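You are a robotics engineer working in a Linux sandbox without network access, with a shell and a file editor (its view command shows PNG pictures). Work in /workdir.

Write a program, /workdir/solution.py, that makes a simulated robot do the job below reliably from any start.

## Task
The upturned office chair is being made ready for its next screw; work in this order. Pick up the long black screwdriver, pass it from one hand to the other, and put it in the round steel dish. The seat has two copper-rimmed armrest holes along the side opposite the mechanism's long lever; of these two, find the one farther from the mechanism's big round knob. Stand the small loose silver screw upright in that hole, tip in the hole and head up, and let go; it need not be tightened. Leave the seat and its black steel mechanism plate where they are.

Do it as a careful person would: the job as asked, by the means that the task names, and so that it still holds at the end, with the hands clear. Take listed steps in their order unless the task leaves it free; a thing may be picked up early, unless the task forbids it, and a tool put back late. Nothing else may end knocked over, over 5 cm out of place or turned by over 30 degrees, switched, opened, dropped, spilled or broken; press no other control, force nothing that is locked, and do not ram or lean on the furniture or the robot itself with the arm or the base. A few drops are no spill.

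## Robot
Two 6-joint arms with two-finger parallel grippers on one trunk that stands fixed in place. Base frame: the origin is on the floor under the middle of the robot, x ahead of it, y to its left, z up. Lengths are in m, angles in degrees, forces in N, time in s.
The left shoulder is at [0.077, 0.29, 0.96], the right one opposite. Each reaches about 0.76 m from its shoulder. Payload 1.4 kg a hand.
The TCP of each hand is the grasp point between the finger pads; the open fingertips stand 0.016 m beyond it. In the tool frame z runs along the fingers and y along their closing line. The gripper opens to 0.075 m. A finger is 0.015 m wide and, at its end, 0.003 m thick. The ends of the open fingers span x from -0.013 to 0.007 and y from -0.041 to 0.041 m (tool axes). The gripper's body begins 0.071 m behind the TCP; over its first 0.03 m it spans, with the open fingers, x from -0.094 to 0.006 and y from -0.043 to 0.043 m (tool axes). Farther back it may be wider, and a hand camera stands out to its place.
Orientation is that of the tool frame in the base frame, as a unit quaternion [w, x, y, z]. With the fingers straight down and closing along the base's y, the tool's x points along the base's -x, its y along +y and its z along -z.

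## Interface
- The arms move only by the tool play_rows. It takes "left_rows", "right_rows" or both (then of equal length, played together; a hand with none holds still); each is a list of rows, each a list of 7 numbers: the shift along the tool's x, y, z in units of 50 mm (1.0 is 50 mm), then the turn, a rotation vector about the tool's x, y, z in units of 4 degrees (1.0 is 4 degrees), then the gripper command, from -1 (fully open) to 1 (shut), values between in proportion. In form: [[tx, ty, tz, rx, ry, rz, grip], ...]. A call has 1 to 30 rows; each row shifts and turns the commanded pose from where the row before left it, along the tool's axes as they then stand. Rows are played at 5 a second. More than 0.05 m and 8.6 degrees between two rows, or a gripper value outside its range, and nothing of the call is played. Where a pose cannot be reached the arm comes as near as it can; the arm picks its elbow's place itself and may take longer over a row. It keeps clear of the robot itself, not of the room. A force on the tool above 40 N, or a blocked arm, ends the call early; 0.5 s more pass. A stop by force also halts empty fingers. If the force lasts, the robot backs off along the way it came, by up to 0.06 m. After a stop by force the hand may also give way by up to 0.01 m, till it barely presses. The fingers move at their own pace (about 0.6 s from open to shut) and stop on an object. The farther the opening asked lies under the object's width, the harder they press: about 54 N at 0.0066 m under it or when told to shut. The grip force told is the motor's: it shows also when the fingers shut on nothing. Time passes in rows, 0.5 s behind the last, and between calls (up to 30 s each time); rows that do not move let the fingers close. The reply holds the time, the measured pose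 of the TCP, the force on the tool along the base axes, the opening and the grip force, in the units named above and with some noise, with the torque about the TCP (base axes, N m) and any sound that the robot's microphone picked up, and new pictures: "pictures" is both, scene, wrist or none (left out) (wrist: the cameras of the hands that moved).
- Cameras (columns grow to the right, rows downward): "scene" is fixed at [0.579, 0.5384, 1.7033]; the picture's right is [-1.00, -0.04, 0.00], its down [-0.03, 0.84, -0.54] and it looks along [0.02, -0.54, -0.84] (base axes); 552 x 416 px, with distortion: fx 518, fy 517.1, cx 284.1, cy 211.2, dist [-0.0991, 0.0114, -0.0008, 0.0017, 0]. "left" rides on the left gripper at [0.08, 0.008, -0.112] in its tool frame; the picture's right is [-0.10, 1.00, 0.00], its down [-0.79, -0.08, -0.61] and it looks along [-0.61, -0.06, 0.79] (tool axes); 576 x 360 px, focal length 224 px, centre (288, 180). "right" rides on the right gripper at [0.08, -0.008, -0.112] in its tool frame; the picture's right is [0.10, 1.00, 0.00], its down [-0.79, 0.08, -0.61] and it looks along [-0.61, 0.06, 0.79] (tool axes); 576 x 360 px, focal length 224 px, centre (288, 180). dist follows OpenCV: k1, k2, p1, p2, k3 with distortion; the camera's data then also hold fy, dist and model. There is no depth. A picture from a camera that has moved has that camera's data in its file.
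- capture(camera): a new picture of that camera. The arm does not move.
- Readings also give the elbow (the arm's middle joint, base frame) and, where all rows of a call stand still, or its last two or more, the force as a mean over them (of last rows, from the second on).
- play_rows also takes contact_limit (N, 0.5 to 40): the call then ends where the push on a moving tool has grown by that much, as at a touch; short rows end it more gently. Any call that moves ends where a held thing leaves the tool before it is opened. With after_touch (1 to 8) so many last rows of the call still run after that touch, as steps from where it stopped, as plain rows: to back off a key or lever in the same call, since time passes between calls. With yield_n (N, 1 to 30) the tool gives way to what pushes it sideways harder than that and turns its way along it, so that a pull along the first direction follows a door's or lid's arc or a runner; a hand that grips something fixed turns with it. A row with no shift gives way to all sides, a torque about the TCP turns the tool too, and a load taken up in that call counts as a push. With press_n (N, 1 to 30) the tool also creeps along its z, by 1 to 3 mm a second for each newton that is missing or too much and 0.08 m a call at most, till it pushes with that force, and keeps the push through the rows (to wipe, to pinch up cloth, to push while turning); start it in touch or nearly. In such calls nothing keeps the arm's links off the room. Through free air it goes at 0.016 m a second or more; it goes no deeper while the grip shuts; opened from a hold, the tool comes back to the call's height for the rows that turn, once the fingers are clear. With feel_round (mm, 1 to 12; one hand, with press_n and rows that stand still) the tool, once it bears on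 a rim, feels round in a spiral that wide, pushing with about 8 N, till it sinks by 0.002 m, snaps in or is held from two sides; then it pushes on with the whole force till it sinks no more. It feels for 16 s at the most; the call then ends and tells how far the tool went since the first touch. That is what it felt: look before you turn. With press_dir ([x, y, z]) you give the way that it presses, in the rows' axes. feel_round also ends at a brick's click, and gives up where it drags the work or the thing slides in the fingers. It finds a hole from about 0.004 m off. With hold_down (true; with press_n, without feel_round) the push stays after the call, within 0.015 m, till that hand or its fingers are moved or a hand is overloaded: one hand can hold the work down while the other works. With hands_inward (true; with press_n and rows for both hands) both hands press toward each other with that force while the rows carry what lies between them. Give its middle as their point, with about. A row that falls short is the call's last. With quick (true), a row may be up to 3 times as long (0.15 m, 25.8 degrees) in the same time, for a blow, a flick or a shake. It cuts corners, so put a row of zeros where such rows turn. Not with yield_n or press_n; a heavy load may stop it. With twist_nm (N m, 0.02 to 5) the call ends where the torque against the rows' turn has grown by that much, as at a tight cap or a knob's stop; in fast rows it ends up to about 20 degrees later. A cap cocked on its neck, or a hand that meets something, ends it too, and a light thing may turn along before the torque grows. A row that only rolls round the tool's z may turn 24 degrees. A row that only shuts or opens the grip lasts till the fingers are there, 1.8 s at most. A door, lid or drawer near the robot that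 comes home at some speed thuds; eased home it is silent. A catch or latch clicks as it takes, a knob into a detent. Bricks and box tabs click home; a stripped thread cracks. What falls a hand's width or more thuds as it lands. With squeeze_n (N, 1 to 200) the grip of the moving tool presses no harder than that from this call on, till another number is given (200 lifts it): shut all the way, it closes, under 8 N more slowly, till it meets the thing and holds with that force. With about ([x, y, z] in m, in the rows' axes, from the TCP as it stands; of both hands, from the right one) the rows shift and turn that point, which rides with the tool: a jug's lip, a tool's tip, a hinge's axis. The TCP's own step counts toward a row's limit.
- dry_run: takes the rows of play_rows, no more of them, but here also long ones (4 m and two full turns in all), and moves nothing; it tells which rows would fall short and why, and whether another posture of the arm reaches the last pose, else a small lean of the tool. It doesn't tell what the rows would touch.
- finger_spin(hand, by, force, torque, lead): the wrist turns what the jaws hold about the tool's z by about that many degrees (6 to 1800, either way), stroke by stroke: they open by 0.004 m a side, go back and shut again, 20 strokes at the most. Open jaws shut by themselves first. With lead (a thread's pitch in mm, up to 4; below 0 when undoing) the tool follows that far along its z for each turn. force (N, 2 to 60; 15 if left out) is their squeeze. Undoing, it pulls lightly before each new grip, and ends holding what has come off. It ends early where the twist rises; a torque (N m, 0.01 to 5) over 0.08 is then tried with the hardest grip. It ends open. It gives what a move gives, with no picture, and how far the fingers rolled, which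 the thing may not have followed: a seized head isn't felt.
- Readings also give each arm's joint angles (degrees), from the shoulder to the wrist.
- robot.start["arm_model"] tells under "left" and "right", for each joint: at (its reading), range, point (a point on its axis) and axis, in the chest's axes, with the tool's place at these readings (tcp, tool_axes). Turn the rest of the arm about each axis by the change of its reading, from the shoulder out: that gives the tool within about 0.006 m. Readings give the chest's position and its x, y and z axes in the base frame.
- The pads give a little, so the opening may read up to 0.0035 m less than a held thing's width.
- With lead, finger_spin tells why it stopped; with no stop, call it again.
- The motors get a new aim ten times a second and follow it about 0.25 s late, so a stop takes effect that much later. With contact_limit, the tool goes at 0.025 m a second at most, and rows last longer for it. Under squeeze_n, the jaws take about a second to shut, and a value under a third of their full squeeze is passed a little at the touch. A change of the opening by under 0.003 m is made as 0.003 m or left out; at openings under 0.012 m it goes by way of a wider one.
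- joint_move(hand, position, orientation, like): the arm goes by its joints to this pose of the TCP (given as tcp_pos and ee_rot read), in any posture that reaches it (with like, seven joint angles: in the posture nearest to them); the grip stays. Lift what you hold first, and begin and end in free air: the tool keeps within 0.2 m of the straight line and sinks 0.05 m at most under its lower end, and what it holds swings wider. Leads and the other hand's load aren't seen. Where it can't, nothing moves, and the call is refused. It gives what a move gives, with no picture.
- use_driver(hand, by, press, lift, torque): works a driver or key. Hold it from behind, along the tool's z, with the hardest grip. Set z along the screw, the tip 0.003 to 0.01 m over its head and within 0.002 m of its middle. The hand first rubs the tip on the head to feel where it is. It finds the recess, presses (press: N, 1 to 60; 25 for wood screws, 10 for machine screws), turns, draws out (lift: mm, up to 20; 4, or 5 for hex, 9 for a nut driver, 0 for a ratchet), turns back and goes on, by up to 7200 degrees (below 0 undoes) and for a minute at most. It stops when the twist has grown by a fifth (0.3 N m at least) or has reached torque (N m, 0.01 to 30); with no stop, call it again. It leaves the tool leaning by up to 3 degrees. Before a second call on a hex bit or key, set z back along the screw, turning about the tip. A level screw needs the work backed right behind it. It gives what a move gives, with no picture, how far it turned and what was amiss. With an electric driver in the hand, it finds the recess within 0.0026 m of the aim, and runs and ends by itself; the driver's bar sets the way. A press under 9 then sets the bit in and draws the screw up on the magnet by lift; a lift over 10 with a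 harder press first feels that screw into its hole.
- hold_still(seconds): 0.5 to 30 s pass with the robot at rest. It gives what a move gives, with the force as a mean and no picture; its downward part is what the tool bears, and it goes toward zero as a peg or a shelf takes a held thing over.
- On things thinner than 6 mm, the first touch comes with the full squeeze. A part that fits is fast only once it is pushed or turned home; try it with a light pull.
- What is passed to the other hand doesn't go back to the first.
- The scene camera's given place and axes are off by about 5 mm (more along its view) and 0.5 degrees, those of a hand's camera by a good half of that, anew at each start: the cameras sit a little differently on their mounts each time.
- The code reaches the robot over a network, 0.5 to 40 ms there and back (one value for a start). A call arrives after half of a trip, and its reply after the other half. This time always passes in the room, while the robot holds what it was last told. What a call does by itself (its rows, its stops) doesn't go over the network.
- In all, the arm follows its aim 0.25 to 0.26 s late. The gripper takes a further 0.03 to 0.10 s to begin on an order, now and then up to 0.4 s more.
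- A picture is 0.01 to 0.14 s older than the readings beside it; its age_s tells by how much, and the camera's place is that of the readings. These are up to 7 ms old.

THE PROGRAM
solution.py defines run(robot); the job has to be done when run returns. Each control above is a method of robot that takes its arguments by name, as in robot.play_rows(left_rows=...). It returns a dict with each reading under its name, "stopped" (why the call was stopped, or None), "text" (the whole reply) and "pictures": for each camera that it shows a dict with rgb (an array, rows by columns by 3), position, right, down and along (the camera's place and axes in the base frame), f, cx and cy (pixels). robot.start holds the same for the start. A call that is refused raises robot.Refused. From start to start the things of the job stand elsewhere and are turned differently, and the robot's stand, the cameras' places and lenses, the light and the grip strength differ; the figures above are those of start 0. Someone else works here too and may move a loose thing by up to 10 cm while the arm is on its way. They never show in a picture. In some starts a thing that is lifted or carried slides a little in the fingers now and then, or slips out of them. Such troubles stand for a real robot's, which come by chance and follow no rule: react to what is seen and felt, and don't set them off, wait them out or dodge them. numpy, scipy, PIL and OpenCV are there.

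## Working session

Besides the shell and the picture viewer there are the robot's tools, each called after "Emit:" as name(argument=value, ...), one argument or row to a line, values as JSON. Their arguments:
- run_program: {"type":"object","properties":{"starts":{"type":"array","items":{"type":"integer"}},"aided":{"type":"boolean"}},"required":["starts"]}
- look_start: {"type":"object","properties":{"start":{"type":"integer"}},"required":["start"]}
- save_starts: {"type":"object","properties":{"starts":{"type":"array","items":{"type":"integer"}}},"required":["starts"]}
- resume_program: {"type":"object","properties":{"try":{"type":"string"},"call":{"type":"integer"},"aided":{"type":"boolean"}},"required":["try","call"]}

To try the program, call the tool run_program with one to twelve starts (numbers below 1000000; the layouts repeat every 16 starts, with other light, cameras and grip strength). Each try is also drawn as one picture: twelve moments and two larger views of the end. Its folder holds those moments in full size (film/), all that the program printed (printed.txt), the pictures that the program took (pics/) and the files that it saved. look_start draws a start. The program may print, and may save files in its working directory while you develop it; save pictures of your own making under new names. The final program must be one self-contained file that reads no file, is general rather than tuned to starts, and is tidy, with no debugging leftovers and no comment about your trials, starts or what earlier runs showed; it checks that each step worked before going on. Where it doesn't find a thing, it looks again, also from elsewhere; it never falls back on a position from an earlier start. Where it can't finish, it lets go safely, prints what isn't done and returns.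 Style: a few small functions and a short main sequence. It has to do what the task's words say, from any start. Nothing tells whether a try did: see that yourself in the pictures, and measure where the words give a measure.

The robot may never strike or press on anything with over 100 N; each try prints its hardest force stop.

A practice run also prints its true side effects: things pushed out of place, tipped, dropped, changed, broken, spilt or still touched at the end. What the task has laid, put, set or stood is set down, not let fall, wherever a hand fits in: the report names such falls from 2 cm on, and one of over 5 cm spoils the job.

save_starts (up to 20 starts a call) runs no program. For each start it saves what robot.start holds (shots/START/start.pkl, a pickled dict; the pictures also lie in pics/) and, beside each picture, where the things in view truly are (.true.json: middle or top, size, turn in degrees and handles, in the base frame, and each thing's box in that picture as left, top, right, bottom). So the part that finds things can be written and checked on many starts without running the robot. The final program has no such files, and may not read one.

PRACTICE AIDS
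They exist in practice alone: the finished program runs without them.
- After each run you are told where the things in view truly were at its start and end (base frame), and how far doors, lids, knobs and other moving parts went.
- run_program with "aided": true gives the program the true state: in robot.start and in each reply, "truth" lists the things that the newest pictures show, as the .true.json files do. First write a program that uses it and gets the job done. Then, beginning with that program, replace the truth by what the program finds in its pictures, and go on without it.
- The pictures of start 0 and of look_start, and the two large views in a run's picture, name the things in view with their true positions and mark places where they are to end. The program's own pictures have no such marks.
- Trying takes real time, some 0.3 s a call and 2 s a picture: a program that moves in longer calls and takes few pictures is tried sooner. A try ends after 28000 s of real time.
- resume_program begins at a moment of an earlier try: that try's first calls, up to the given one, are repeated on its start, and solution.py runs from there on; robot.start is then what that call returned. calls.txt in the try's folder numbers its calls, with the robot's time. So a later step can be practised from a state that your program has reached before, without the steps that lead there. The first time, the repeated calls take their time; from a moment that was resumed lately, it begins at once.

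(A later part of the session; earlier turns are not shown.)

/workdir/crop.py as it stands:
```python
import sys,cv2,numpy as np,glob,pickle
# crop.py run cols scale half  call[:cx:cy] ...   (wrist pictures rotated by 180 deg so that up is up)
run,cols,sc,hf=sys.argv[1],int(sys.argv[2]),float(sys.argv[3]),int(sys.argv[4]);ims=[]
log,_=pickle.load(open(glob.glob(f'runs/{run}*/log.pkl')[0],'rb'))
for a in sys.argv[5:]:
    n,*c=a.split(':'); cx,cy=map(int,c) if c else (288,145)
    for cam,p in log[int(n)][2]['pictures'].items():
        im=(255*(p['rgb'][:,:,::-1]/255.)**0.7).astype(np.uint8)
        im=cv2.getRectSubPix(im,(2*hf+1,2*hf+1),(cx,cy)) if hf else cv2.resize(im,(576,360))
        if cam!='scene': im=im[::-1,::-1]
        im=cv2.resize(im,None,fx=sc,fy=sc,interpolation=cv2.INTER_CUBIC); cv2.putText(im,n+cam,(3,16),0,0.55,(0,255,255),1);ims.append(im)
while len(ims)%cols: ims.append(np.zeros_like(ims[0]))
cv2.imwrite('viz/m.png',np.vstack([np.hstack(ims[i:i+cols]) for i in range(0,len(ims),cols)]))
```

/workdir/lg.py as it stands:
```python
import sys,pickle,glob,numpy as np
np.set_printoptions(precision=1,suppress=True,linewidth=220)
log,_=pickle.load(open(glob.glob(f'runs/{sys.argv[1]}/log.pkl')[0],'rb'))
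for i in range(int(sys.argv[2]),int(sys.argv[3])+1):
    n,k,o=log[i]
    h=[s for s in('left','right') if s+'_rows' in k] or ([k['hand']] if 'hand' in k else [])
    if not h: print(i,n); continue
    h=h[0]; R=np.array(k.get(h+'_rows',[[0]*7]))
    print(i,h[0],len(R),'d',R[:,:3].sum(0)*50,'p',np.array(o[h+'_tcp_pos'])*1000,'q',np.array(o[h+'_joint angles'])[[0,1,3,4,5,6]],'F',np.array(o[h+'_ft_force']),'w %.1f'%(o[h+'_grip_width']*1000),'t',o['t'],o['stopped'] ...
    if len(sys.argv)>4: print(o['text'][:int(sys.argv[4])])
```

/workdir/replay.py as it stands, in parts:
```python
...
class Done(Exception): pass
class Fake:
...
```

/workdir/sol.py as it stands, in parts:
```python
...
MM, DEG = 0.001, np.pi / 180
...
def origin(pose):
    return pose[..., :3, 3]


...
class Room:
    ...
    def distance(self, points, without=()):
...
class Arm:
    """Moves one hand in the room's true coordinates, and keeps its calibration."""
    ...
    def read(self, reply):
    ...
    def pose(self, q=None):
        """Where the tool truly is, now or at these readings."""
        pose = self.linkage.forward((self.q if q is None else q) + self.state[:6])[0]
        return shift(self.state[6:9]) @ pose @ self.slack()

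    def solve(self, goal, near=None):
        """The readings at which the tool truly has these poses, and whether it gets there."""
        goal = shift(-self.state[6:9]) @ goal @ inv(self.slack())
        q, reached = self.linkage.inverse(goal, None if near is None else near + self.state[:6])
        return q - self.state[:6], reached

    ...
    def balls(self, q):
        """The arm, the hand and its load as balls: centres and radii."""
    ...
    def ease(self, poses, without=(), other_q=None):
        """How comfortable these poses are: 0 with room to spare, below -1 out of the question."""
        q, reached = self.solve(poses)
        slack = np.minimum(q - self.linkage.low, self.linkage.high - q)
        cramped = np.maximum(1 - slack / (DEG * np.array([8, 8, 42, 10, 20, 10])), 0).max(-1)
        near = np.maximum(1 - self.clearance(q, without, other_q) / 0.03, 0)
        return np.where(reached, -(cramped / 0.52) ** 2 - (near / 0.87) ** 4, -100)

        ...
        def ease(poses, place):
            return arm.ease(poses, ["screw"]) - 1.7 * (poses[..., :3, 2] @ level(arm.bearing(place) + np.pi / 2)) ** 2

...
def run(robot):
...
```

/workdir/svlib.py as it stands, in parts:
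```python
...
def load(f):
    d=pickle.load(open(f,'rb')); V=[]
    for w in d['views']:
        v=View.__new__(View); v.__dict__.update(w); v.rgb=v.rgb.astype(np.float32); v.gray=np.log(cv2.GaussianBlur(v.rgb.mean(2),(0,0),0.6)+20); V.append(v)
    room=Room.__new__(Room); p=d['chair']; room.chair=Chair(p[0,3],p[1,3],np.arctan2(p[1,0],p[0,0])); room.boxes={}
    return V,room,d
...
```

Emit:
run_program(
  starts=[101,105,107,108,109,110,111,114,115,118,122,128],
  aided=true,
)

```text
start 101: the program ran to its end; ended at 218 s after 124 calls; force stops 0; side effects: none; picture: runs/028_start101/film.png
truly, at the start (base frame, m): black screwdriver middle [0.701, -0.18, 0.831], turned -84.0 degrees; screw dish middle [0.752, 0.136, 0.772], turned 179.0 degrees; loose screw middle [0.707, -0.003, 0.83], turned -147.0 degrees; chair seat middle [0.843, -0.23, 0.788], turned -90.0 degrees; chair mechanism middle [0.836, -0.219, 0.84], turned -90.0 degrees; castor socket middle [0.488, -0.166, 1.229], turned to -0.0 degrees (shut 0.0, open 360.0)
truly, at the end (base frame, m): black screwdriver middle [0.719, 0.15, 0.791], turned -11.0 degrees; screw dish middle [0.752, 0.136, 0.772], turned 179.0 degrees; loose screw middle [0.649, -0.132, 0.826], turned -145.0 degrees; chair seat middle [0.843, -0.23, 0.788], turned -90.0 degrees; chair mechanism middle [0.836, -0.219, 0.84], turned -90.0 degrees; leverless-side knob-end plate screw middle [0.761, -0.324, 0.824], turned 90.0 degrees; castor socket middle [0.488, -0.166, 1.229], turned to -0.0 degrees (shut 0.0, open 360.0); tilt tension knob middle [0.833, -0.297, 0.912], turned to 720.0 degrees (shut 0.0, open 1800.0)
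truly, parts that move: castor socket turns from 0 (shut) to 360 (open) degrees: -0 at the start, -0 to -0 on the way, -0 at the end; tilt tension knob turns from 0 (shut) to 1800 (open) degrees: 720 at the start, 720 to 720 on the way, 720 at the end; tilt housing turns from 0 (shut) to 12 (open) degrees: -0 at the start, -0 to -0 on the way, -0 at the end; tilt lock slides from 0 (shut) to 12 (open) mm: 0 at the start, 0 to 0 on the way, 0 at the end; gas lift slides from 0 (shut) to 100 (open) mm: 70 at the start, 69.9 to 70 on the way, 69.9 at the end; castor socket turns from 0 (shut) to 360 (open) degrees: -0 at the start, -0 to -0 on the way, -0 at the end; star base turns from 0 (shut) to 360 (open) degrees: 40 at the start, 40 to 40 on the way, 40 at the end; castor socket turns from 0 (shut) to 360 (open) degrees: -0 at the start, -0 to -0 on the way, -0 at the end

start 105: the program ran to its end; ended at 261 s after 141 calls; force stops 0; side effects: none; picture: runs/028_start105/film.png
truly, at the start (base frame, m): black screwdriver middle [0.601, -0.13, 0.831], turned -84.0 degrees; screw dish middle [0.65, 0.17, 0.772], turned -90.0 degrees; loose screw middle [0.59, -0.01, 0.83], turned -90.0 degrees; chair seat middle [0.743, -0.18, 0.788], turned -90.0 degrees; chair mechanism middle [0.736, -0.169, 0.84], turned -90.0 degrees; castor socket middle [0.67, 0.181, 1.229], turned to 0.0 degrees (shut 0.0, open 360.0)
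truly, at the end (base frame, m): black screwdriver middle [0.617, 0.178, 0.79], turned -13.0 degrees; screw dish middle [0.65, 0.17, 0.771], turned -90.0 degrees; loose screw middle [0.549, -0.082, 0.826], turned -99.0 degrees; chair seat middle [0.743, -0.18, 0.788], turned -90.0 degrees; chair mechanism middle [0.736, -0.169, 0.84], turned -90.0 degrees; leverless-side knob-end plate screw middle [0.661, -0.274, 0.824], turned 90.0 degrees; tilt tension knob middle [0.733, -0.247, 0.912], turned to 720.0 degrees (shut 0.0, open 1800.0); leatherette sheet middle [0.753, 0.374, 0.75], its own corners [[0.482, 0.55, 0.738], [0.529, 0.182, 0.751], [1.01, 0.192, 0.75], [1.03, 0.57, 0.75]], 100% lying open; tilt housing middle [0.735, -0.188, 0.877], turned to -0.0 degrees (shut 0.0, open 12.0); cream curtain cloth middle [0.763, 0.55, 0.751], its own corners [[0.501, 0.75, 0.714], [0.494, 0.379, 0.744], [1.019, 0.39, 0.751], [1.043, 0.754, 0.75]], 99% lying open; lever-side knob-end plate screw middle [0.811, -0.274, 0.818], turned -91.0 degrees; gas lift middle [0.733, -0.161, 1.113], slid to 0.0699 (shut 0.0, open 0.1); leverless-side knobless-end plate screw middle [0.661, -0.064, 0.824], turned 90.0 degrees; tilt lock middle [0.786, -0.162, 0.852], slid to 0.0 (shut 0.0, open 0.012)
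truly, parts that move: castor socket turns from 0 (shut) to 360 (open) degrees: 0 at the start, 0 to 0 on the way, 0 at the end; tilt tension knob turns from 0 (shut) to 1800 (open) degrees: 720 at the start, 720 to 720 on the way, 720 at the end; tilt housing turns from 0 (shut) to 12 (open) degrees: -0 at the start, -0 to -0 on the way, -0 at the end; tilt lock slides from 0 (shut) to 12 (open) mm: 0 at the start, 0 to 0 on the way, 0 at the end; gas lift slides from 0 (shut) to 100 (open) mm: 70 at the start, 69.9 to 70 on the way, 69.9 at the end; star base turns from 0 (shut) to 360 (open) degrees: 40 at the start, 40 to 40 on the way, 40 at the end; height lever turns from 0 (shut) to 7 (open) degrees: -0 at the start, -0 to -0 on the way, -0 at the end
STOP call 24 play_rows stopped in row 5 (right hand): the held thing left the tool; the commanded pose is now the measured one

start 107: the program ran to its end; ended at 352 s after 172 calls; force stops 0; side effects: none; picture: runs/028_start107/film.png
truly, at the start (base frame, m): black screwdriver middle [0.601, -0.18, 0.831], turned -84.0 degrees; screw dish middle [0.66, 0.135, 0.772], turned -105.0 degrees; loose screw middle [0.695, -0.012, 0.83], turned -51.0 degrees; chair seat middle [0.743, -0.23, 0.788], turned -90.0 degrees; chair mechanism middle [0.736, -0.219, 0.84], turned -90.0 degrees
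truly, at the end (base frame, m): black screwdriver middle [0.622, 0.148, 0.791], turned -14.0 degrees; screw dish middle [0.661, 0.135, 0.772], turned -105.0 degrees; loose screw middle [0.707, -0.009, 0.825], turned -56.0 degrees; leverless-side knobless-end armrest nut middle [0.549, -0.132, 0.819], turned -90.0 degrees; chair seat middle [0.743, -0.23, 0.788], turned -90.0 degrees; chair mechanism middle [0.736, -0.219, 0.84], turned -90.0 degrees; leverless-side knob-end plate screw middle [0.661, -0.324, 0.824], turned 90.0 degrees; tilt tension knob middle [0.733, -0.297, 0.912], turned to 720.0 degrees (shut 0.0, open 1800.0); tilt housing middle [0.735, -0.238, 0.877], turned to -0.0 degrees (shut 0.0, open 12.0); leverless-side knobless-end plate screw middle [0.661, -0.114, 0.824], turned 90.0 degrees; tilt lock middle [0.786, -0.212, 0.852], slid to 0.0 (shut 0.0, open 0.012); gas lift middle [0.733, -0.211, 1.113], slid to 0.07 (shut 0.0, open 0.1); lever-side knob-end plate screw middle [0.811, -0.324, 0.818], turned -91.0 degrees; star base middle [0.733, -0.211, 1.192], turned to 40.1 degrees (shut 0.0, open 360.0); lever-side knobless-end plate screw middle [0.811, -0.114, 0.818], turned -91.0 degrees; leatherette sheet middle [0.753, 0.324, 0.75], its own corners [[0.482, 0.5, 0.738], [0.529, 0.132, 0.751], [1.01, 0.142, 0.75], [1.03, 0.52, 0.75]], 100% lying open
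truly, parts that move: tilt tension knob turns from 0 (shut) to 1800 (open) degrees: 720 at the start, 720 to 720 on the way, 720 at the end; tilt housing turns from 0 (shut) to 12 (open) degrees: -0 at the start, -0 to -0 on the way, -0 at the end; gas lift slides from 0 (shut) to 100 (open) mm: 70 at the start, 70 to 70 on the way, 70 at the end; tilt lock slides from 0 (shut) to 12 (open) mm: 0 at the start, 0 to 0 on the way, 0 at the end; star base turns from 0 (shut) to 360 (open) degrees: 40 at the start, 40 to 40.1 on the way, 40.1 at the end; castor socket turns from 0 (shut) to 360 (open) degrees: -0 at the start, -0 to -0 on the way, -0 at the end; height lever turns from 0 (shut) to 7 (open) degrees: -0 at the start, -0 to -0 on the way, -0 at the end
STOP call 17 play_rows stopped in row 5 (right hand): the arm was blocked (forearm on something outside); the commanded pose is now the measured one
Not done: the left hand cannot reach where it has to go

start 108: the program ran to its end; ended at 213 s after 122 calls; force stops 0; side effects: none; picture: runs/028_start108/film.png
truly, at the start (base frame, m): black screwdriver middle [0.601, -0.23, 0.831], turned -84.0 degrees; screw dish middle [0.657, 0.07, 0.772], turned -5.0 degrees; loose screw middle [0.666, -0.117, 0.83], turned -56.0 degrees; chair seat middle [0.743, -0.28, 0.788], turned -90.0 degrees; chair mechanism middle [0.736, -0.269, 0.84], turned -90.0 degrees; castor socket middle [0.388, -0.216, 1.229], turned to -0.0 degrees (shut 0.0, open 360.0); leverless-side knobless-end plate screw middle [0.661, -0.164, 0.824], turned 90.0 degrees
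truly, at the end (base frame, m): black screwdriver middle [0.621, 0.085, 0.792], turned -20.0 degrees; screw dish middle [0.66, 0.07, 0.772], turned -6.0 degrees; loose screw middle [0.549, -0.182, 0.826], turned -60.0 degrees; chair seat middle [0.743, -0.28, 0.788], turned -90.0 degrees; chair mechanism middle [0.736, -0.269, 0.84], turned -90.0 degrees; leverless-side knob-end plate screw middle [0.661, -0.374, 0.824], turned 90.0 degrees; tilt tension knob middle [0.733, -0.347, 0.912], turned to 720.0 degrees (shut 0.0, open 1800.0); castor socket middle [0.387, -0.224, 1.229], turned to -0.0 degrees (shut 0.0, open 360.0); tilt housing middle [0.735, -0.288, 0.877], turned to -0.0 degrees (shut 0.0, open 12.0); leverless-side knobless-end plate screw middle [0.661, -0.164, 0.824], turned 90.0 degrees; castor socket middle [0.591, -0.579, 1.229], turned to -0.0 degrees (shut 0.0, open 360.0); cream curtain cloth middle [0.763, 0.45, 0.751], its own corners [[0.5, 0.65, 0.714], [0.494, 0.279, 0.744], [1.019, 0.29, 0.751], [1.043, 0.654, 0.75]], 99% lying open; gas lift middle [0.733, -0.261, 1.113], slid to 0.0699 (shut 0.0, open 0.1); tilt lock middle [0.786, -0.262, 0.852], slid to 0.0 (shut 0.0, open 0.012); leatherette sheet middle [0.753, 0.274, 0.75], its own corners [[0.482, 0.45, 0.738], [0.529, 0.082, 0.751], [1.01, 0.092, 0.75], [1.03, 0.47, 0.75]], 100% lying open; star base middle [0.733, -0.261, 1.191], turned to 41.4 degrees (shut 0.0, open 360.0)
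truly, parts that move: castor socket turns from 0 (shut) to 360 (open) degrees: -0 at the start, -0 to -0 on the way, -0 at the end; tilt tension knob turns from 0 (shut) to 1800 (open) degrees: 720 at the start, 720 to 720 on the way, 720 at the end; tilt housing turns from 0 (shut) to 12 (open) degrees: -0 at the start, -0 to -0 on the way, -0 at the end; castor socket turns from 0 (shut) to 360 (open) degrees: -0 at the start, -0 to -0 on the way, -0 at the end; castor socket turns from 0 (shut) to 360 (open) degrees: -0 at the start, -0 to -0 on the way, -0 at the end; tilt lock slides from 0 (shut) to 12 (open) mm: 0 at the start, 0 to 0 on the way, 0 at the end; gas lift slides from 0 (shut) to 100 (open) mm: 70 at the start, 69.9 to 70 on the way, 69.9 at the end; star base turns from 0 (shut) to 360 (open) degrees: 42.1 at the start, 41.4 to 42.1 on the way, 41.4 at the end

start 109: the program ran to its end; ended at 195 s after 108 calls; force stops 0; side effects: none; picture: runs/028_start109/film.png
truly, at the start (base frame, m): black screwdriver middle [0.701, -0.08, 0.831], turned -84.0 degrees; screw dish middle [0.82, 0.237, 0.772], turned 103.0 degrees; loose screw middle [0.626, -0.073, 0.83], turned -64.0 degrees; chair seat middle [0.843, -0.13, 0.788], turned -90.0 degrees; chair mechanism middle [0.836, -0.119, 0.84], turned -90.0 degrees; castor socket middle [0.488, -0.066, 1.229], turned to -0.0 degrees (shut 0.0, open 360.0)
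truly, at the end (base frame, m): black screwdriver middle [0.781, 0.244, 0.791], turned -3.0 degrees; screw dish middle [0.82, 0.237, 0.772], turned 103.0 degrees; loose screw middle [0.65, -0.032, 0.826], turned -52.0 degrees; chair seat middle [0.843, -0.13, 0.788], turned -90.0 degrees; chair mechanism middle [0.836, -0.119, 0.84], turned -90.0 degrees; castor socket middle [0.683, -0.425, 1.229], turned to -0.0 degrees (shut 0.0, open 360.0); leverless-side knob-end plate screw middle [0.761, -0.224, 0.824], turned 90.0 degrees
truly, parts that move: castor socket turns from 0 (shut) to 360 (open) degrees: -0 at the start, -0 to -0 on the way, -0 at the end; castor socket turns from 0 (shut) to 360 (open) degrees: -0 at the start, -0 to -0 on the way, -0 at the end; castor socket turns from 0 (shut) to 360 (open) degrees: -0 at the start, -0 to -0 on the way, -0 at the end; tilt housing turns from 0 (shut) to 12 (open) degrees: -0 at the start, -0 to -0 on the way, -0 at the end; tilt lock slides from 0 (shut) to 12 (open) mm: 0 at the start, 0 to 0 on the way, 0 at the end; tilt tension knob turns from 0 (shut) to 1800 (open) degrees: 720 at the start, 720 to 720 on the way, 720 at the end; gas lift slides from 0 (shut) to 100 (open) mm: 70 at the start, 70 to 70 on the way, 70 at the end; star base turns from 0 (shut) to 360 (open) degrees: 40 at the start, 40 to 40 on the way, 40 at the end

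start 110: the program ran to its end; ended at 70 s after 28 calls; force stops 0; side effects: none; picture: runs/028_start110/film.png
truly, at the start (base frame, m): black screwdriver middle [0.601, -0.18, 0.831], turned -84.0 degrees; screw dish middle [0.725, 0.13, 0.772], turned -90.0 degrees; loose screw middle [0.562, -0.013, 0.83], turned -94.0 degrees; chair seat middle [0.743, -0.23, 0.788], turned -90.0 degrees; chair mechanism middle [0.736, -0.219, 0.84], turned -90.0 degrees; castor socket middle [0.388, -0.166, 1.229], turned to -0.0 degrees (shut 0.0, open 360.0); castor socket middle [0.67, 0.131, 1.229], turned to -0.0 degrees (shut 0.0, open 360.0)
truly, at the end (base frame, m): black screwdriver middle [0.601, -0.18, 0.831], turned -84.0 degrees; screw dish middle [0.725, 0.13, 0.772], turned -90.0 degrees; loose screw middle [0.562, -0.013, 0.83], turned -94.0 degrees; leverless-side knobless-end armrest nut middle [0.549, -0.132, 0.819], turned -90.0 degrees; chair seat middle [0.743, -0.23, 0.788], turned -90.0 degrees; chair mechanism middle [0.736, -0.219, 0.84], turned -90.0 degrees; leverless-side knobless-end plate screw middle [0.661, -0.114, 0.824], turned 90.0 degrees; tilt housing middle [0.735, -0.238, 0.877], turned to -0.0 degrees (shut 0.0, open 12.0); leverless-side knob-end plate screw middle [0.661, -0.324, 0.824], turned 90.0 degrees; tilt tension knob middle [0.733, -0.297, 0.912], turned to 720.0 degrees (shut 0.0, open 1800.0); tilt lock middle [0.786, -0.212, 0.852], slid to 0.0 (shut 0.0, open 0.012); gas lift middle [0.733, -0.211, 1.113], slid to 0.07 (shut 0.0, open 0.1); lever-side knobless-end plate screw middle [0.811, -0.114, 0.818], turned -91.0 degrees; castor socket middle [0.388, -0.169, 1.229], turned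 to 0.0 degrees (shut 0.0, open 360.0); star base middle [0.733, -0.211, 1.192], turned to 40.5 degrees (shut 0.0, open 360.0); cream curtain cloth middle [0.763, 0.5, 0.751], its own corners [[0.501, 0.7, 0.714], [0.494, 0.329, 0.744], [1.019, 0.34, 0.751], [1.043, 0.704, 0.75]], 99% lying open
truly, parts that move: castor socket turns from 0 (shut) to 360 (open) degrees: -0 at the start, -0 to -0 on the way, -0 at the end; castor socket turns from 0 (shut) to 360 (open) degrees: -0 at the start, -0 to -0 on the way, -0 at the end; tilt tension knob turns from 0 (shut) to 1800 (open) degrees: 720 at the start, 720 to 720 on the way, 720 at the end; tilt housing turns from 0 (shut) to 12 (open) degrees: -0 at the start, -0 to -0 on the way, -0 at the end; gas lift slides from 0 (shut) to 100 (open) mm: 70 at the start, 70 to 70 on the way, 70 at the end; tilt lock slides from 0 (shut) to 12 (open) mm: 0 at the start, 0 to 0 on the way, 0 at the end; castor socket turns from 0 (shut) to 360 (open) degrees: -0 at the start, -0 to -0 on the way, 0 at the end; star base turns from 0 (shut) to 360 (open) degrees: 40 at the start, 40 to 40.5 on the way, 40.5 at the end
Not done: row 1 steps farther than a row can; nothing moved

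start 111: the program ran to its end; ended at 188 s after 102 calls; force stops 0; side effects: none; picture: runs/028_start111/film.png
truly, at the start (base frame, m): black screwdriver middle [0.651, -0.28, 0.831], turned -84.0 degrees; screw dish middle [0.663, 0.032, 0.772], turned -93.0 degrees; loose screw middle [0.718, -0.125, 0.83], turned -124.0 degrees; chair seat middle [0.793, -0.33, 0.788], turned -90.0 degrees; chair mechanism middle [0.786, -0.319, 0.84], turned -90.0 degrees; castor socket middle [0.438, -0.266, 1.229], turned to -0.0 degrees (shut 0.0, open 360.0)
truly, at the end (base frame, m): black screwdriver middle [0.624, 0.049, 0.792], turned -25.0 degrees; screw dish middle [0.663, 0.032, 0.772], turned -93.0 degrees; loose screw middle [0.599, -0.232, 0.826], turned -131.0 degrees; chair seat middle [0.793, -0.33, 0.788], turned -90.0 degrees; chair mechanism middle [0.786, -0.319, 0.84], turned -90.0 degrees; leverless-side knob-end plate screw middle [0.711, -0.424, 0.824], turned 90.0 degrees; castor socket middle [0.438, -0.266, 1.229], turned to -0.0 degrees (shut 0.0, open 360.0); tilt tension knob middle [0.783, -0.397, 0.912], turned to 720.0 degrees (shut 0.0, open 1800.0); leverless-side knobless-end plate screw middle [0.711, -0.214, 0.824], turned 90.0 degrees; tilt housing middle [0.785, -0.338, 0.877], turned to -0.0 degrees (shut 0.0, open 12.0); castor socket middle [0.633, -0.625, 1.229], turned to -0.0 degrees (shut 0.0, open 360.0); gas lift middle [0.783, -0.311, 1.113], slid to 0.07 (shut 0.0, open 0.1); cream curtain cloth middle [0.813, 0.4, 0.751], its own corners [[0.551, 0.6, 0.714], [0.544, 0.229, 0.744], [1.069, 0.24, 0.751], [1.093, 0.604, 0.75]], 99% lying open; tilt lock middle [0.836, -0.312, 0.852],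 slid to 0.0 (shut 0.0, open 0.012)
truly, parts that move: castor socket turns from 0 (shut) to 360 (open) degrees: -0 at the start, -0 to -0 on the way, -0 at the end; castor socket turns from 0 (shut) to 360 (open) degrees: -0 at the start, -0 to -0 on the way, -0 at the end; tilt tension knob turns from 0 (shut) to 1800 (open) degrees: 720 at the start, 720 to 720 on the way, 720 at the end; tilt housing turns from 0 (shut) to 12 (open) degrees: -0 at the start, -0 to -0 on the way, -0 at the end; castor socket turns from 0 (shut) to 360 (open) degrees: -0 at the start, -0 to -0 on the way, -0 at the end; gas lift slides from 0 (shut) to 100 (open) mm: 70 at the start, 70 to 70 on the way, 70 at the end; tilt lock slides from 0 (shut) to 12 (open) mm: 0 at the start, 0 to 0 on the way, 0 at the end; castor socket turns from 0 (shut) to 360 (open) degrees: -0 at the start, -0 to -0 on the way, -0 at the end

start 114: the program ran to its end; ended at 204 s after 116 calls; force stops 0; side effects: none; picture: runs/028_start114/film.png
truly, at the start (base frame, m): black screwdriver middle [0.651, -0.23, 0.831], turned -84.0 degrees; screw dish middle [0.726, 0.078, 0.772], turned 82.0 degrees; loose screw middle [0.679, -0.084, 0.83], turned -67.0 degrees; chair seat middle [0.793, -0.28, 0.788], turned -90.0 degrees; chair mechanism middle [0.786, -0.269, 0.84], turned -90.0 degrees
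truly, at the end (base frame, m): black screwdriver middle [0.692, 0.089, 0.791], turned -18.0 degrees; screw dish middle [0.726, 0.078, 0.772], turned 82.0 degrees; loose screw middle [0.599, -0.182, 0.826], turned -64.0 degrees; chair seat middle [0.793, -0.28, 0.788], turned -90.0 degrees; chair mechanism middle [0.786, -0.269, 0.84], turned -90.0 degrees; leverless-side knob-end plate screw middle [0.711, -0.374, 0.824], turned 90.0 degrees; tilt tension knob middle [0.783, -0.347, 0.912], turned to 720.0 degrees (shut 0.0, open 1800.0); tilt housing middle [0.785, -0.288, 0.877], turned to -0.0 degrees (shut 0.0, open 12.0); leverless-side knobless-end plate screw middle [0.711, -0.164, 0.824], turned 90.0 degrees; cream curtain cloth middle [0.813, 0.45, 0.751], its own corners [[0.551, 0.65, 0.714], [0.544, 0.279, 0.744], [1.069, 0.29, 0.751], [1.093, 0.654, 0.75]], 99% lying open
truly, parts that move: tilt tension knob turns from 0 (shut) to 1800 (open) degrees: 720 at the start, 720 to 720 on the way, 720 at the end; tilt housing turns from 0 (shut) to 12 (open) degrees: -0 at the start, -0 to -0 on the way, -0 at the end; gas lift slides from 0 (shut) to 100 (open) mm: 70 at the start, 70 to 70 on the way, 70 at the end; tilt lock slides from 0 (shut) to 12 (open) mm: 0 at the start, 0 to 0 on the way, 0 at the end; castor socket turns from 0 (shut) to 360 (open) degrees: -0 at the start, -0 to -0 on the way, -0 at the end; star base turns from 0 (shut) to 360 (open) degrees: 40 at the start, 40 to 40 on the way, 40 at the end; height lever turns from 0 (shut) to 7 (open) degrees: -0 at the start, -0 to -0 on the way, -0 at the end

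start 115: the program ran to its end; ended at 195 s after 108 calls; force stops 0; side effects: none; picture: runs/028_start115/film.png
truly, at the start (base frame, m): black screwdriver middle [0.651, -0.23, 0.831], turned -84.0 degrees; screw dish middle [0.676, 0.076, 0.772], turned 8.0 degrees; loose screw middle [0.708, -0.069, 0.83], turned -165.0 degrees; chair seat middle [0.793, -0.28, 0.788], turned -90.0 degrees; chair mechanism middle [0.786, -0.269, 0.84], turned -90.0 degrees; castor socket middle [0.438, -0.216, 1.229], turned to -0.0 degrees (shut 0.0, open 360.0)
truly, at the end (base frame, m): black screwdriver middle [0.643, 0.089, 0.791], turned -20.0 degrees; screw dish middle [0.676, 0.076, 0.772], turned 8.0 degrees; loose screw middle [0.599, -0.182, 0.826], turned -177.0 degrees; chair seat middle [0.793, -0.28, 0.788], turned -90.0 degrees; chair mechanism middle [0.786, -0.269, 0.84], turned -90.0 degrees; leverless-side knob-end plate screw middle [0.711, -0.374, 0.824], turned 90.0 degrees; tilt tension knob middle [0.783, -0.347, 0.912], turned to 720.0 degrees (shut 0.0, open 1800.0); castor socket middle [0.438, -0.216, 1.229], turned to -0.0 degrees (shut 0.0, open 360.0); tilt housing middle [0.785, -0.288, 0.877], turned to -0.0 degrees (shut 0.0, open 12.0); leverless-side knobless-end plate screw middle [0.711, -0.164, 0.824], turned 90.0 degrees; cream curtain cloth middle [0.813, 0.45, 0.751], its own corners [[0.551, 0.65, 0.714], [0.544, 0.279, 0.744], [1.069, 0.29, 0.751], [1.093, 0.654, 0.75]], 99% lying open; gas lift middle [0.783, -0.261, 1.113], slid to 0.07 (shut 0.0, open 0.1); tilt lock middle [0.836, -0.262, 0.852], slid to 0.0 (shut 0.0, open 0.012)
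truly, parts that move: castor socket turns from 0 (shut) to 360 (open) degrees: -0 at the start, -0 to -0 on the way, -0 at the end; tilt tension knob turns from 0 (shut) to 1800 (open) degrees: 720 at the start, 720 to 720 on the way, 720 at the end; tilt housing turns from 0 (shut) to 12 (open) degrees: -0 at the start, -0 to -0 on the way, -0 at the end; gas lift slides from 0 (shut) to 100 (open) mm: 70 at the start, 70 to 70 on the way, 70 at the end; castor socket turns from 0 (shut) to 360 (open) degrees: -0 at the start, -0 to -0 on the way, -0 at the end; tilt lock slides from 0 (shut) to 12 (open) mm: 0 at the start, 0 to 0 on the way, 0 at the end; castor socket turns from 0 (shut) to 360 (open) degrees: -0 at the start, -0 to -0 on the way, -0 at the end; star base turns from 0 (shut) to 360 (open) degrees: 40 at the start, 40 to 40 on the way, 40 at the end

start 118: the program ran to its end; ended at 194 s after 106 calls; force stops 0; side effects: none; picture: runs/028_start118/film.png
truly, at the start (base frame, m): black screwdriver middle [0.601, -0.28, 0.831], turned -84.0 degrees; screw dish middle [0.65, 0.02, 0.772], turned -90.0 degrees; loose screw middle [0.639, -0.135, 0.83], turned -2.0 degrees; chair seat middle [0.743, -0.33, 0.788], turned -90.0 degrees; chair mechanism middle [0.736, -0.319, 0.84], turned -90.0 degrees; castor socket middle [0.388, -0.266, 1.229], turned to -0.0 degrees (shut 0.0, open 360.0); leverless-side knobless-end plate screw middle [0.661, -0.214, 0.824], turned 90.0 degrees
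truly, at the end (base frame, m): black screwdriver middle [0.62, 0.035, 0.791], turned -28.0 degrees; screw dish middle [0.652, 0.02, 0.772], turned -91.0 degrees; loose screw middle [0.549, -0.232, 0.826], turned -9.0 degrees; chair seat middle [0.743, -0.33, 0.788], turned -90.0 degrees; chair mechanism middle [0.736, -0.319, 0.84], turned -90.0 degrees; leverless-side knob-end plate screw middle [0.661, -0.424, 0.824], turned 90.0 degrees; tilt tension knob middle [0.733, -0.397, 0.912], turned to 720.0 degrees (shut 0.0, open 1800.0); tilt housing middle [0.735, -0.338, 0.877], turned to -0.0 degrees (shut 0.0, open 12.0); leverless-side knobless-end plate screw middle [0.661, -0.214, 0.824], turned 90.0 degrees; castor socket middle [0.388, -0.262, 1.229], turned to -0.0 degrees (shut 0.0, open 360.0); gas lift middle [0.733, -0.311, 1.113], slid to 0.07 (shut 0.0, open 0.1); cream curtain cloth middle [0.763, 0.4, 0.751], its own corners [[0.501, 0.6, 0.714], [0.494, 0.229, 0.744], [1.019, 0.24, 0.751], [1.043, 0.604, 0.75]], 99% lying open; tilt lock middle [0.786, -0.312, 0.852], slid to 0.0 (shut 0.0, open 0.012); star base middle [0.733, -0.311, 1.191], turned to 39.3 degrees (shut 0.0, open 360.0); leatherette sheet middle [0.753, 0.224, 0.75], its own corners [[0.482, 0.4, 0.738], [0.529, 0.032, 0.751], [1.01, 0.042, 0.75], [1.03, 0.42, 0.75]], 100% lying open
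truly, parts that move: castor socket turns from 0 (shut) to 360 (open) degrees: -0 at the start, -0 to -0 on the way, -0 at the end; tilt tension knob turns from 0 (shut) to 1800 (open) degrees: 720 at the start, 720 to 720 on the way, 720 at the end; castor socket turns from 0 (shut) to 360 (open) degrees: -0 at the start, -0 to -0 on the way, -0 at the end; tilt housing turns from 0 (shut) to 12 (open) degrees: -0 at the start, -0 to -0 on the way, -0 at the end; gas lift slides from 0 (shut) to 100 (open) mm: 70 at the start, 70 to 70 on the way, 70 at the end; tilt lock slides from 0 (shut) to 12 (open) mm: 0 at the start, 0 to 0 on the way, 0 at the end; star base turns from 0 (shut) to 360 (open) degrees: 43.7 at the start, 39.3 to 43.7 on the way, 39.3 at the end; castor socket turns from 0 (shut) to 360 (open) degrees: -0 at the start, -0 to -0 on the way, -0 at the end

start 122: the program ran to its end; ended at 197 s after 112 calls; force stops 0; side effects: none; picture: runs/028_start122/film.png
truly, at the start (base frame, m): black screwdriver middle [0.651, -0.18, 0.831], turned -84.0 degrees; screw dish middle [0.654, 0.133, 0.772], turned -7.0 degrees; loose screw middle [0.595, -0.182, 0.83], turned -50.0 degrees; chair seat middle [0.793, -0.23, 0.788], turned -90.0 degrees; chair mechanism middle [0.786, -0.219, 0.84], turned -90.0 degrees; castor socket middle [0.452, -0.103, 1.229], turned to 0.0 degrees (shut 0.0, open 360.0)
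truly, at the end (base frame, m): black screwdriver middle [0.621, 0.142, 0.791], turned -13.0 degrees; screw dish middle [0.655, 0.132, 0.772], turned -8.0 degrees; loose screw middle [0.599, -0.132, 0.826], turned -60.0 degrees; chair seat middle [0.793, -0.23, 0.788], turned -90.0 degrees; chair mechanism middle [0.786, -0.219, 0.84], turned -90.0 degrees; leverless-side knob-end plate screw middle [0.711, -0.324, 0.824], turned 90.0 degrees; tilt tension knob middle [0.783, -0.297, 0.912], turned to 720.0 degrees (shut 0.0, open 1800.0); tilt housing middle [0.785, -0.238, 0.877], turned to -0.0 degrees (shut 0.0, open 12.0); cream curtain cloth middle [0.813, 0.5, 0.751], its own corners [[0.55, 0.7, 0.714], [0.544, 0.328, 0.744], [1.069, 0.34, 0.751], [1.093, 0.704, 0.75]], 99% lying open; leatherette sheet middle [0.803, 0.324, 0.75], its own corners [[0.532, 0.5, 0.738], [0.579, 0.132, 0.751], [1.06, 0.142, 0.75], [1.08, 0.52, 0.75]], 100% lying open; leverless-side knobless-end plate screw middle [0.711, -0.114, 0.824], turned 90.0 degrees; castor socket middle [0.452, -0.103, 1.229], turned to 0.0 degrees (shut 0.0, open 360.0)
truly, parts that move: castor socket turns from 0 (shut) to 360 (open) degrees: 0 at the start, 0 to 0 on the way, 0 at the end; tilt tension knob turns from 0 (shut) to 1800 (open) degrees: 720 at the start, 720 to 720 on the way, 720 at the end; tilt housing turns from 0 (shut) to 12 (open) degrees: -0 at the start, -0 to -0 on the way, -0 at the end; tilt lock slides from 0 (shut) to 12 (open) mm: 0 at the start, 0 to 0 on the way, 0 at the end; castor socket turns from 0 (shut) to 360 (open) degrees: 0 at the start, 0 to 0 on the way, 0 at the end; gas lift slides from 0 (shut) to 100 (open) mm: 70 at the start, 70 to 70 on the way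, 70 at the end; star base turns from 0 (shut) to 360 (open) degrees: 29.4 at the start, 29.4 to 29.4 on the way, 29.4 at the end; castor socket turns from 0 (shut) to 360 (open) degrees: 0 at the start, 0 to 0 on the way, 0 at the end

start 128: the program ran to its end; ended at 217 s after 131 calls; force stops 0; side effects: none; picture: runs/028_start128/film.png
truly, at the start (base frame, m): black screwdriver middle [0.651, -0.13, 0.831], turned -84.0 degrees; screw dish middle [0.641, 0.18, 0.772], turned 173.0 degrees; loose screw middle [0.676, 0.017, 0.83], turned -132.0 degrees; chair seat middle [0.793, -0.18, 0.788], turned -90.0 degrees; chair mechanism middle [0.786, -0.169, 0.84], turned -90.0 degrees; castor socket middle [0.438, -0.116, 1.229], turned to -0.0 degrees (shut 0.0, open 360.0)
truly, at the end (base frame, m): black screwdriver middle [0.604, 0.183, 0.791], turned -12.0 degrees; screw dish middle [0.641, 0.18, 0.772], turned 173.0 degrees; loose screw middle [0.599, -0.082, 0.826], turned -137.0 degrees; chair seat middle [0.793, -0.18, 0.788], turned -90.0 degrees; chair mechanism middle [0.786, -0.169, 0.84], turned -90.0 degrees; leverless-side knob-end plate screw middle [0.711, -0.274, 0.824], turned 90.0 degrees; tilt tension knob middle [0.783, -0.247, 0.912], turned to 720.0 degrees (shut 0.0, open 1800.0); leatherette sheet middle [0.803, 0.374, 0.75], its own corners [[0.532, 0.55, 0.738], [0.579, 0.182, 0.75], [1.06, 0.192, 0.75], [1.08, 0.57, 0.75]], 100% lying open; castor socket middle [0.438, -0.116, 1.229], turned to -0.0 degrees (shut 0.0, open 360.0); tilt housing middle [0.785, -0.188, 0.877], turned to -0.0 degrees (shut 0.0, open 12.0); cream curtain cloth middle [0.813, 0.55, 0.751], its own corners [[0.551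, 0.75, 0.714], [0.544, 0.379, 0.744], [1.069, 0.39, 0.751], [1.093, 0.754, 0.75]], 99% lying open
truly, parts that move: castor socket turns from 0 (shut) to 360 (open) degrees: -0 at the start, -0 to -0 on the way, -0 at the end; tilt tension knob turns from 0 (shut) to 1800 (open) degrees: 720 at the start, 720 to 720 on the way, 720 at the end; tilt housing turns from 0 (shut) to 12 (open) degrees: -0 at the start, -0 to -0 on the way, -0 at the end; gas lift slides from 0 (shut) to 100 (open) mm: 70 at the start, 70 to 70 on the way, 70 at the end; tilt lock slides from 0 (shut) to 12 (open) mm: 0 at the start, 0 to 0 on the way, 0 at the end; castor socket turns from 0 (shut) to 360 (open) degrees: -0 at the start, -0 to -0 on the way, -0 at the end; star base turns from 0 (shut) to 360 (open) degrees: 40 at the start, 40 to 40 on the way, 40 at the end; castor socket turns from 0 (shut) to 360 (open) degrees: -0 at the start, -0 to -0 on the way, -0 at the end
```

```bash
cd /workdir; python3 trouble.py 028; cat runs/028_start107/notes.txt | cut -c1-160; cat runs/028_start110/notes.txt | cut -c1-160;  python3 lg.py 028_start110 18 28 | cut -c1-170; python3 lg.py 028_start107 11 19 | cut -c1-170
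```

```text
028_start101 125 taps [3] missed 0 76-77 screw by [-1 -1 36] tilt 1 77-78 screw by [ -53 -124   20] tilt 14 79-80 screw by [ -2   1 -25] tilt 0
028_start105 142 taps [2] missed 0 | [24] FAILED the screwdriver slipped out of the right hand | [31] right TIGHT [-35.  -30.6 -26.3 -21.9 -17.5 -13.   -8.5  -3.9   0. | [65] right TIGHT [-19.4 -15.1 -10.8  -6.5  -2.1   2.3   6.7  11.2  15.
028_start107 173 taps [] missed 0 | [10] FAILED the right hand cannot reach where it has to go | [17] SHORT stopped in row 5 (right hand): the arm was blocked (forearm | [92] FAILED the left hand missed the screw | [120] FAILED the screw is no longer where it was | [136] FAILED the right hand cannot reach where it has to go | [151] FAILED the right hand cannot reach where it has to go | [165] SHORT None ['row 8 (row 8: the arm would meet the other arm; sho | [172] FAILED the left hand cannot reach where it has to go
028_start108 123 taps [5] missed 0
028_start109 109 taps [2] missed 0
028_start110 28 taps [] missed 0 | [10] FAILED the right hand cannot reach where it has to go | [23] FAILED the right hand cannot reach where it has to go
028_start111 103 taps [1] missed 0
028_start114 117 taps [3] missed 0
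028_start115 109 taps [1] missed 0
028_start118 107 taps [1] missed 0
028_start122 113 taps [2] missed 0 74-75 screw by [ 1 49  0] tilt 23
028_start128 132 taps [4] missed 0
[2] right mount [ 2.6  1.3 -4.4] [0.98, 0.94]
[4] left mount [ 0.3 -1.   0.6] [0.99, 0.97]
[5] dish 0.96 err [1.  0.8 0. ] tilt 1
[10] FAILED the right hand cannot reach where it has to go
[17] SHORT stopped in row 5 (right hand): the arm was blocked (forearm on something outside); the commanded pose is now the measured one []
[23] driver 1.00 [0.85, 0.86, 0.49] err [-1.1  2.9 -0.2] tilt 5
[23] screw 0.91 err [ 1.  -0.5  0.3] tilt 0
[25] pick spin -18 lean -5 merit -0.39
[27] refit 0.80 err [-0.2  1.1 -0.2] tilt 5
[30] refit 0.68 err [ 0.2 -1.  -0.2] tilt 5
[38] gripped 0.0323 off [-0.5  0.9  1.3] elbow 57
[40] in hand [51.  0. -5.]
[41] dish 0.96 err [1.1 0.8 0. ] tilt 1
[41] handover [-0.146, 0.137, 0.06] [112.  -0. -32.  -0.] [-0.5]
[44] gauged 0.67 12 [53.2  0.  -7.2] err [ 1.8 -3.5 -1.7] tilt 15
[46] for taker 0.61 elbow 69 err [ 1.7 -3.7 -1.7] tilt 15
[50] for taker 0.72 elbow 71 err [ 1.4 -3.8 -1.1] tilt 15
[54] taker width 0.0048 [-2.5  0.3  0.4]
[60] gauged 0.41 9 [157.2   0.    1.9] err [ 0.9 -2.7 -0.7] tilt 15
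[61] dish 0.90 err [3.1 1.6 0. ] tilt 1
[65] gauged 0.38 0 [159.2   0.   -0.8] err [6.6 0.1 2. ] tilt 18
[65] dish 0.62 err [-0.   0.9  0. ] tilt 1
[75] laid 0.79 err [-2.  -0.6 -1.9] tilt 9
[80] screw -0.66 0.83 0.13 [12, 9] err [1.3 0.6 0.3] tilt 0
[82] left merit -0.85 tilt 64
[82] right merit -1.96 tilt 54
[84] refit 0.77 0 err [-3.6  0.6  0.3] tilt 0
[86] refit 0.46 0 err [-2.   3.6  0.4] tilt 0
[92] gripped 0.0 off [-2.7  1.5  0.1] elbow 49
[92] FAILED the left hand missed the screw
[105] screw -0.67 -0.22 -0.25 [11, 10] err [ 0.3 -1.5  5.3] tilt 77
[110] screw -0.01 -0.33 -0.21 [7, 8] err [-166.  -133.2   -4. ] tilt 77
[115] screw -0.76 -0.15 0.13 [11, 5] err [35.4 30.  -0. ] tilt 77
[117] left merit -9.82 tilt 44
[117] right merit -45.09 tilt 36
[120] refit 0.43 6 err [32.5 29.  -0. ] tilt 77
[120] FAILED the screw is no longer where it was
[134] screw -0.68 -0.20 0.02 [11, 10] err [ 109.6 -255.8   -0. ] tilt 77
[136] left merit -100.06 tilt 52
[136] right merit -100.00 tilt 48
[136] FAILED the right hand cannot reach where it has to go
[149] screw -0.69 -0.31 0.02 [11, 9] err [ 109.3 -255.9   -0. ] tilt 77
[151] left merit -100.06 tilt 52
[151] right merit -100.00 tilt 48
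[151] FAILED the right hand cannot reach where it has to go
[164] screw -0.66 -0.28 -0.08 [11, 8] err [ 113.9 -261.9   -0. ] tilt 77
[165] SHORT None ['row 8 (row 8: the arm would meet the other arm; short by 0.004 m and 1.0 degrees)']
[169] screw -0.07 -0.18 0.05 [9, 8] err [ 0.3  0.6 -0. ] tilt 77
[172] FAILED the left hand cannot reach where it has to go
[2] right mount [ 0.7 -1.3 -3.7] [0.97, 0.94]
[4] left mount [-4.4  1.1  0.6] [0.98, 0.97]
[5] dish 0.79 err [ 3.4 -0.7  0. ] tilt 1
[10] FAILED the right hand cannot reach where it has to go
[23] FAILED the right hand cannot reach where it has to go
18 r 23 d [  72.9 -234.2   22.9] p [ 419.  -442.   932.5] q [-19.3  -7.4 152.6 -35.5  95.9   1.9] F [ 2.8 -1.3 -0.5] w 75.0 t 45.3 
19 l 26 d [ -54.8 -548.9  164.7] p [530.4 -74.3 932.2] q [38.3 45.8 60.7 28.2 89.5  1.6] F [-4.8  4.  -0.6] w 75.0 t 51.5 
20 l 1 d [0. 0. 0.] p [530.4 -74.3 932.2] q [38.3 45.8 60.6 28.2 89.5  1.6] F [-5.5  4.8 -0.7] w 75.0 t 52.2 
21 r 16 d [-49.3 319.5  95.6] p [ 529.4 -175.9  911.6] q [14.  23.2 98.9 17.6 85.6 -7.8] F [ -2.1 -10.9  -1.5] w 74.2 t 56.3 
22 r 6 d [-8.8 -0.  -9.7] p [ 529.6 -176.2  912.7] q [14.1 23.1 98.9 17.6 86.  -7.7] F [ 2.7 -8.5 -4.9] w 74.2 t 58.3 
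23 r 6 d [-1.8  0.  -2.5] p [ 529.8 -176.7  913.3] q [14.3 22.9 99.1 17.3 86.8 -7.7] F [ 8.1 -7.6 -1.2] w 74.2 t 60.2 
24 l 2 d [-4.1  3.5 -4. ] p [536.4 -49.9 925.9] q [36.5 45.8 60.5 31.2 91.1  1.6] F [-0.2  4.6  1.7] w 74.5 t 61.2 
25 l 4 d [0. 0. 0.] p [536.4 -49.7 926. ] q [36.5 45.8 60.5 31.2 91.1  1.6] F [-0.7  5.1  0.8] w 74.5 t 62.5 
26 l 5 d [-19.6  -4.8 -60.5] p [504.5 -49.  976.8] q [38.3 38.  62.3 36.9 91.2  1.9] F [ 1.8 -0.7  0.7] w 75.0 t 64.1 
27 l 25 d [ 107.9  525.  -121. ] p [431.1 439.2 947.5] q [-18.7  -7.3 151.  -36.6  95.3   2.8] F [2.6 0.3 0. ] w 75.0 t 69.8 
11 l 2 d [-3.4  5.4 -4.5] p [535.4 -52.  923. ] q [36.8 47.7 57.  34.4 91.1  0.4] F [2.5 1.9 3.6] w 74.8 t 27.5 
12 l 4 d [0. 0. 0.] p [535.4 -52.  923.1] q [36.8 47.7 57.  34.4 91.1  0.4] F [2.3 1.3 3.1] w 74.8 t 28.8 
13 l 5 d [-16.5   0.1 -60.9] p [514.3 -42.4 971.4] q [37.4 39.9 59.9 38.3 91.3  0.2] F [ 5.7 -3.1  2.6] w 74.8 t 30.3 
14 l 24 d [ 140.2  514.2 -109. ] p [423.1 438.9 930.9] q [-17.3  -6.5 151.1 -33.7  98.8   1.5] F [ 4.1  0.2 -0.2] w 75.1 t 35.9 
15 r 2 d [ 33.4 -31.8   5.6] p [ 535.5 -167.9  916. ] q [14.7 24.6 96.  19.  85.2 -9.3] F [-4.  -1.   0.8] w 75.1 t 36.8 
16 r 4 d [0. 0. 0.] p [ 535.5 -168.   916. ] q [14.7 24.5 96.1 19.  85.2 -9.4] F [-0.7  0.2  1. ] w 75.1 t 38.1 
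17 r 5 d [-18.9  -3.6 -62.8] p [ 514.9 -177.5  943.7] q [14.2 19.3 96.  25.9 85.1 -9.7] F [2.3 1.4 1.8] w 75.1 t 39.5 stopped in row 5 (right hand): the arm was blocked (
18 r 22 d [  77.3 -223.     3.3] p [ 420.2 -441.2  933.2] q [-19.4  -7.2 152.6 -36.   95.2   1.9] F [ 2.5  0.1 -1.1] w 75.1 t 44.6 
19 l 25 d [-101.2 -533.7  130. ] p [526.9 -58.9 929.2] q [37.9 47.  56.8 35.4 91.1 -0.4] F [-5.2  5.4 -1.2] w 75.1 t 50.4 Traceback (most recent call last):
  File "/workdir/lg.py", line 5, in <module>
    n,k,o=log[i]
          ~~~^^^
IndexError: list index out of range
```

```bash
cd /workdir && cat > t15.py <<'EOF'
import sys; rn,call=sys.argv[1],int(sys.argv[2]); sys.argv=sys.argv[:1]
exec(open('replay.py').read())
from sol import *
np.set_printoptions(precision=0,suppress=True,linewidth=200)
f=Fake(pickle.load(open(f'runs/{rn}/log.pkl','rb'))[0])
travel=sol.Arm.travel
def t2(self,goal):
    if f.i+1==call:
        q,ok=self.solve(goal); print(self.side,'goal',origin(goal)*1000,'q',q/DEG,'ease',self.ease(goal[None]),'other',origin(self.other.pose())*1000,self.other.q/DEG)
        c,r=self.balls(q); o,orr=self.other.balls(self.other.q)
        print('room',(self.room.distance(c)-r)*1000); print('other',((norm(c[:,None]-o,axis=-1)-orr).min(1)-r)*1000)
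        raise Done()
    return travel(self,goal)
sol.Arm.travel=t2
try: sol.run(f)
except Done: pass
EOF
python3 t15.py 028_start110 8; python3 t15.py 028_start110 6;  python3 lg.py 028_start110 6 10 | cut -c1-170; python3 crop.py 028_start107 2 1.1 0 84 86; ls runs/028_start110/film
```

```text
right goal [ 523. -137.  923.] q [17. 22. 99. 17. 81. -9.] ease [-0.] other [511. -56. 909.] [38. 45. 63. 29. 91.  1.]
room [119. 141. 109.  88. 160. 144.  66. 152.  80.  25.  25.]
other [ 55.  45.  28.  39. 114. 140.  71. 294. 226. 166. 110.]
left goal [522. -64. 922.] q [38. 45. 64. 29. 91.  1.] ease [-0.] other [ 420. -441.  932.] [-19.  -7. 152. -35.  95.   2.]
room [119. 140. 118.  98. 160. 146.  77. 155. 170.  94.  41.]
other [323. 315. 306. 302. 354. 364. 321. 418. 389. 363. 343.]
6 l 26 d [ -72.3 -542.3  154.1] p [520.6 -66.4 920.7] q [38.6 44.9 63.4 29.  90.6  0.9] F [-4.4  4.8 -0.6] w 75.0 t 17.6 
7 l 1 d [0. 0. 0.] p [520.5 -66.4 920.7] q [38.6 44.9 63.4 29.  90.6  0.9] F [-5.7  4.2 -1.6] w 75.0 t 18.3 
8 r 16 d [-49.6 314.6  97.1] p [ 527.6 -172.   912.8] q [14.5 22.7 99.5 17.  85.4 -8.4] F [ -1.9 -10.5  -1.4] w 74.2 t 22.6 
9 r 5 d [-6.1 -0.2 -7.2] p [ 528.2 -172.2  913.5] q [14.6 22.7 99.5 17.  85.8 -8.3] F [  1.  -10.   -1.7] w 74.2 t 24.4 
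10 r 6 d [-4.2  0.2 -4.7] p [ 528.2 -173.1  914.3] q [14.6 22.6 99.4 17.2 86.1 -8.5] F [ 1.5 -7.8 -3.7] w 74.2 t 26.5 
00_0s.png
01_5s.png
02_10s.png
03_18s.png
04_23s.png
05_29s.png
06_36s.png
07_45s.png
08_51s.png
09_64s.png
10_70s.png
11_70s.png
```

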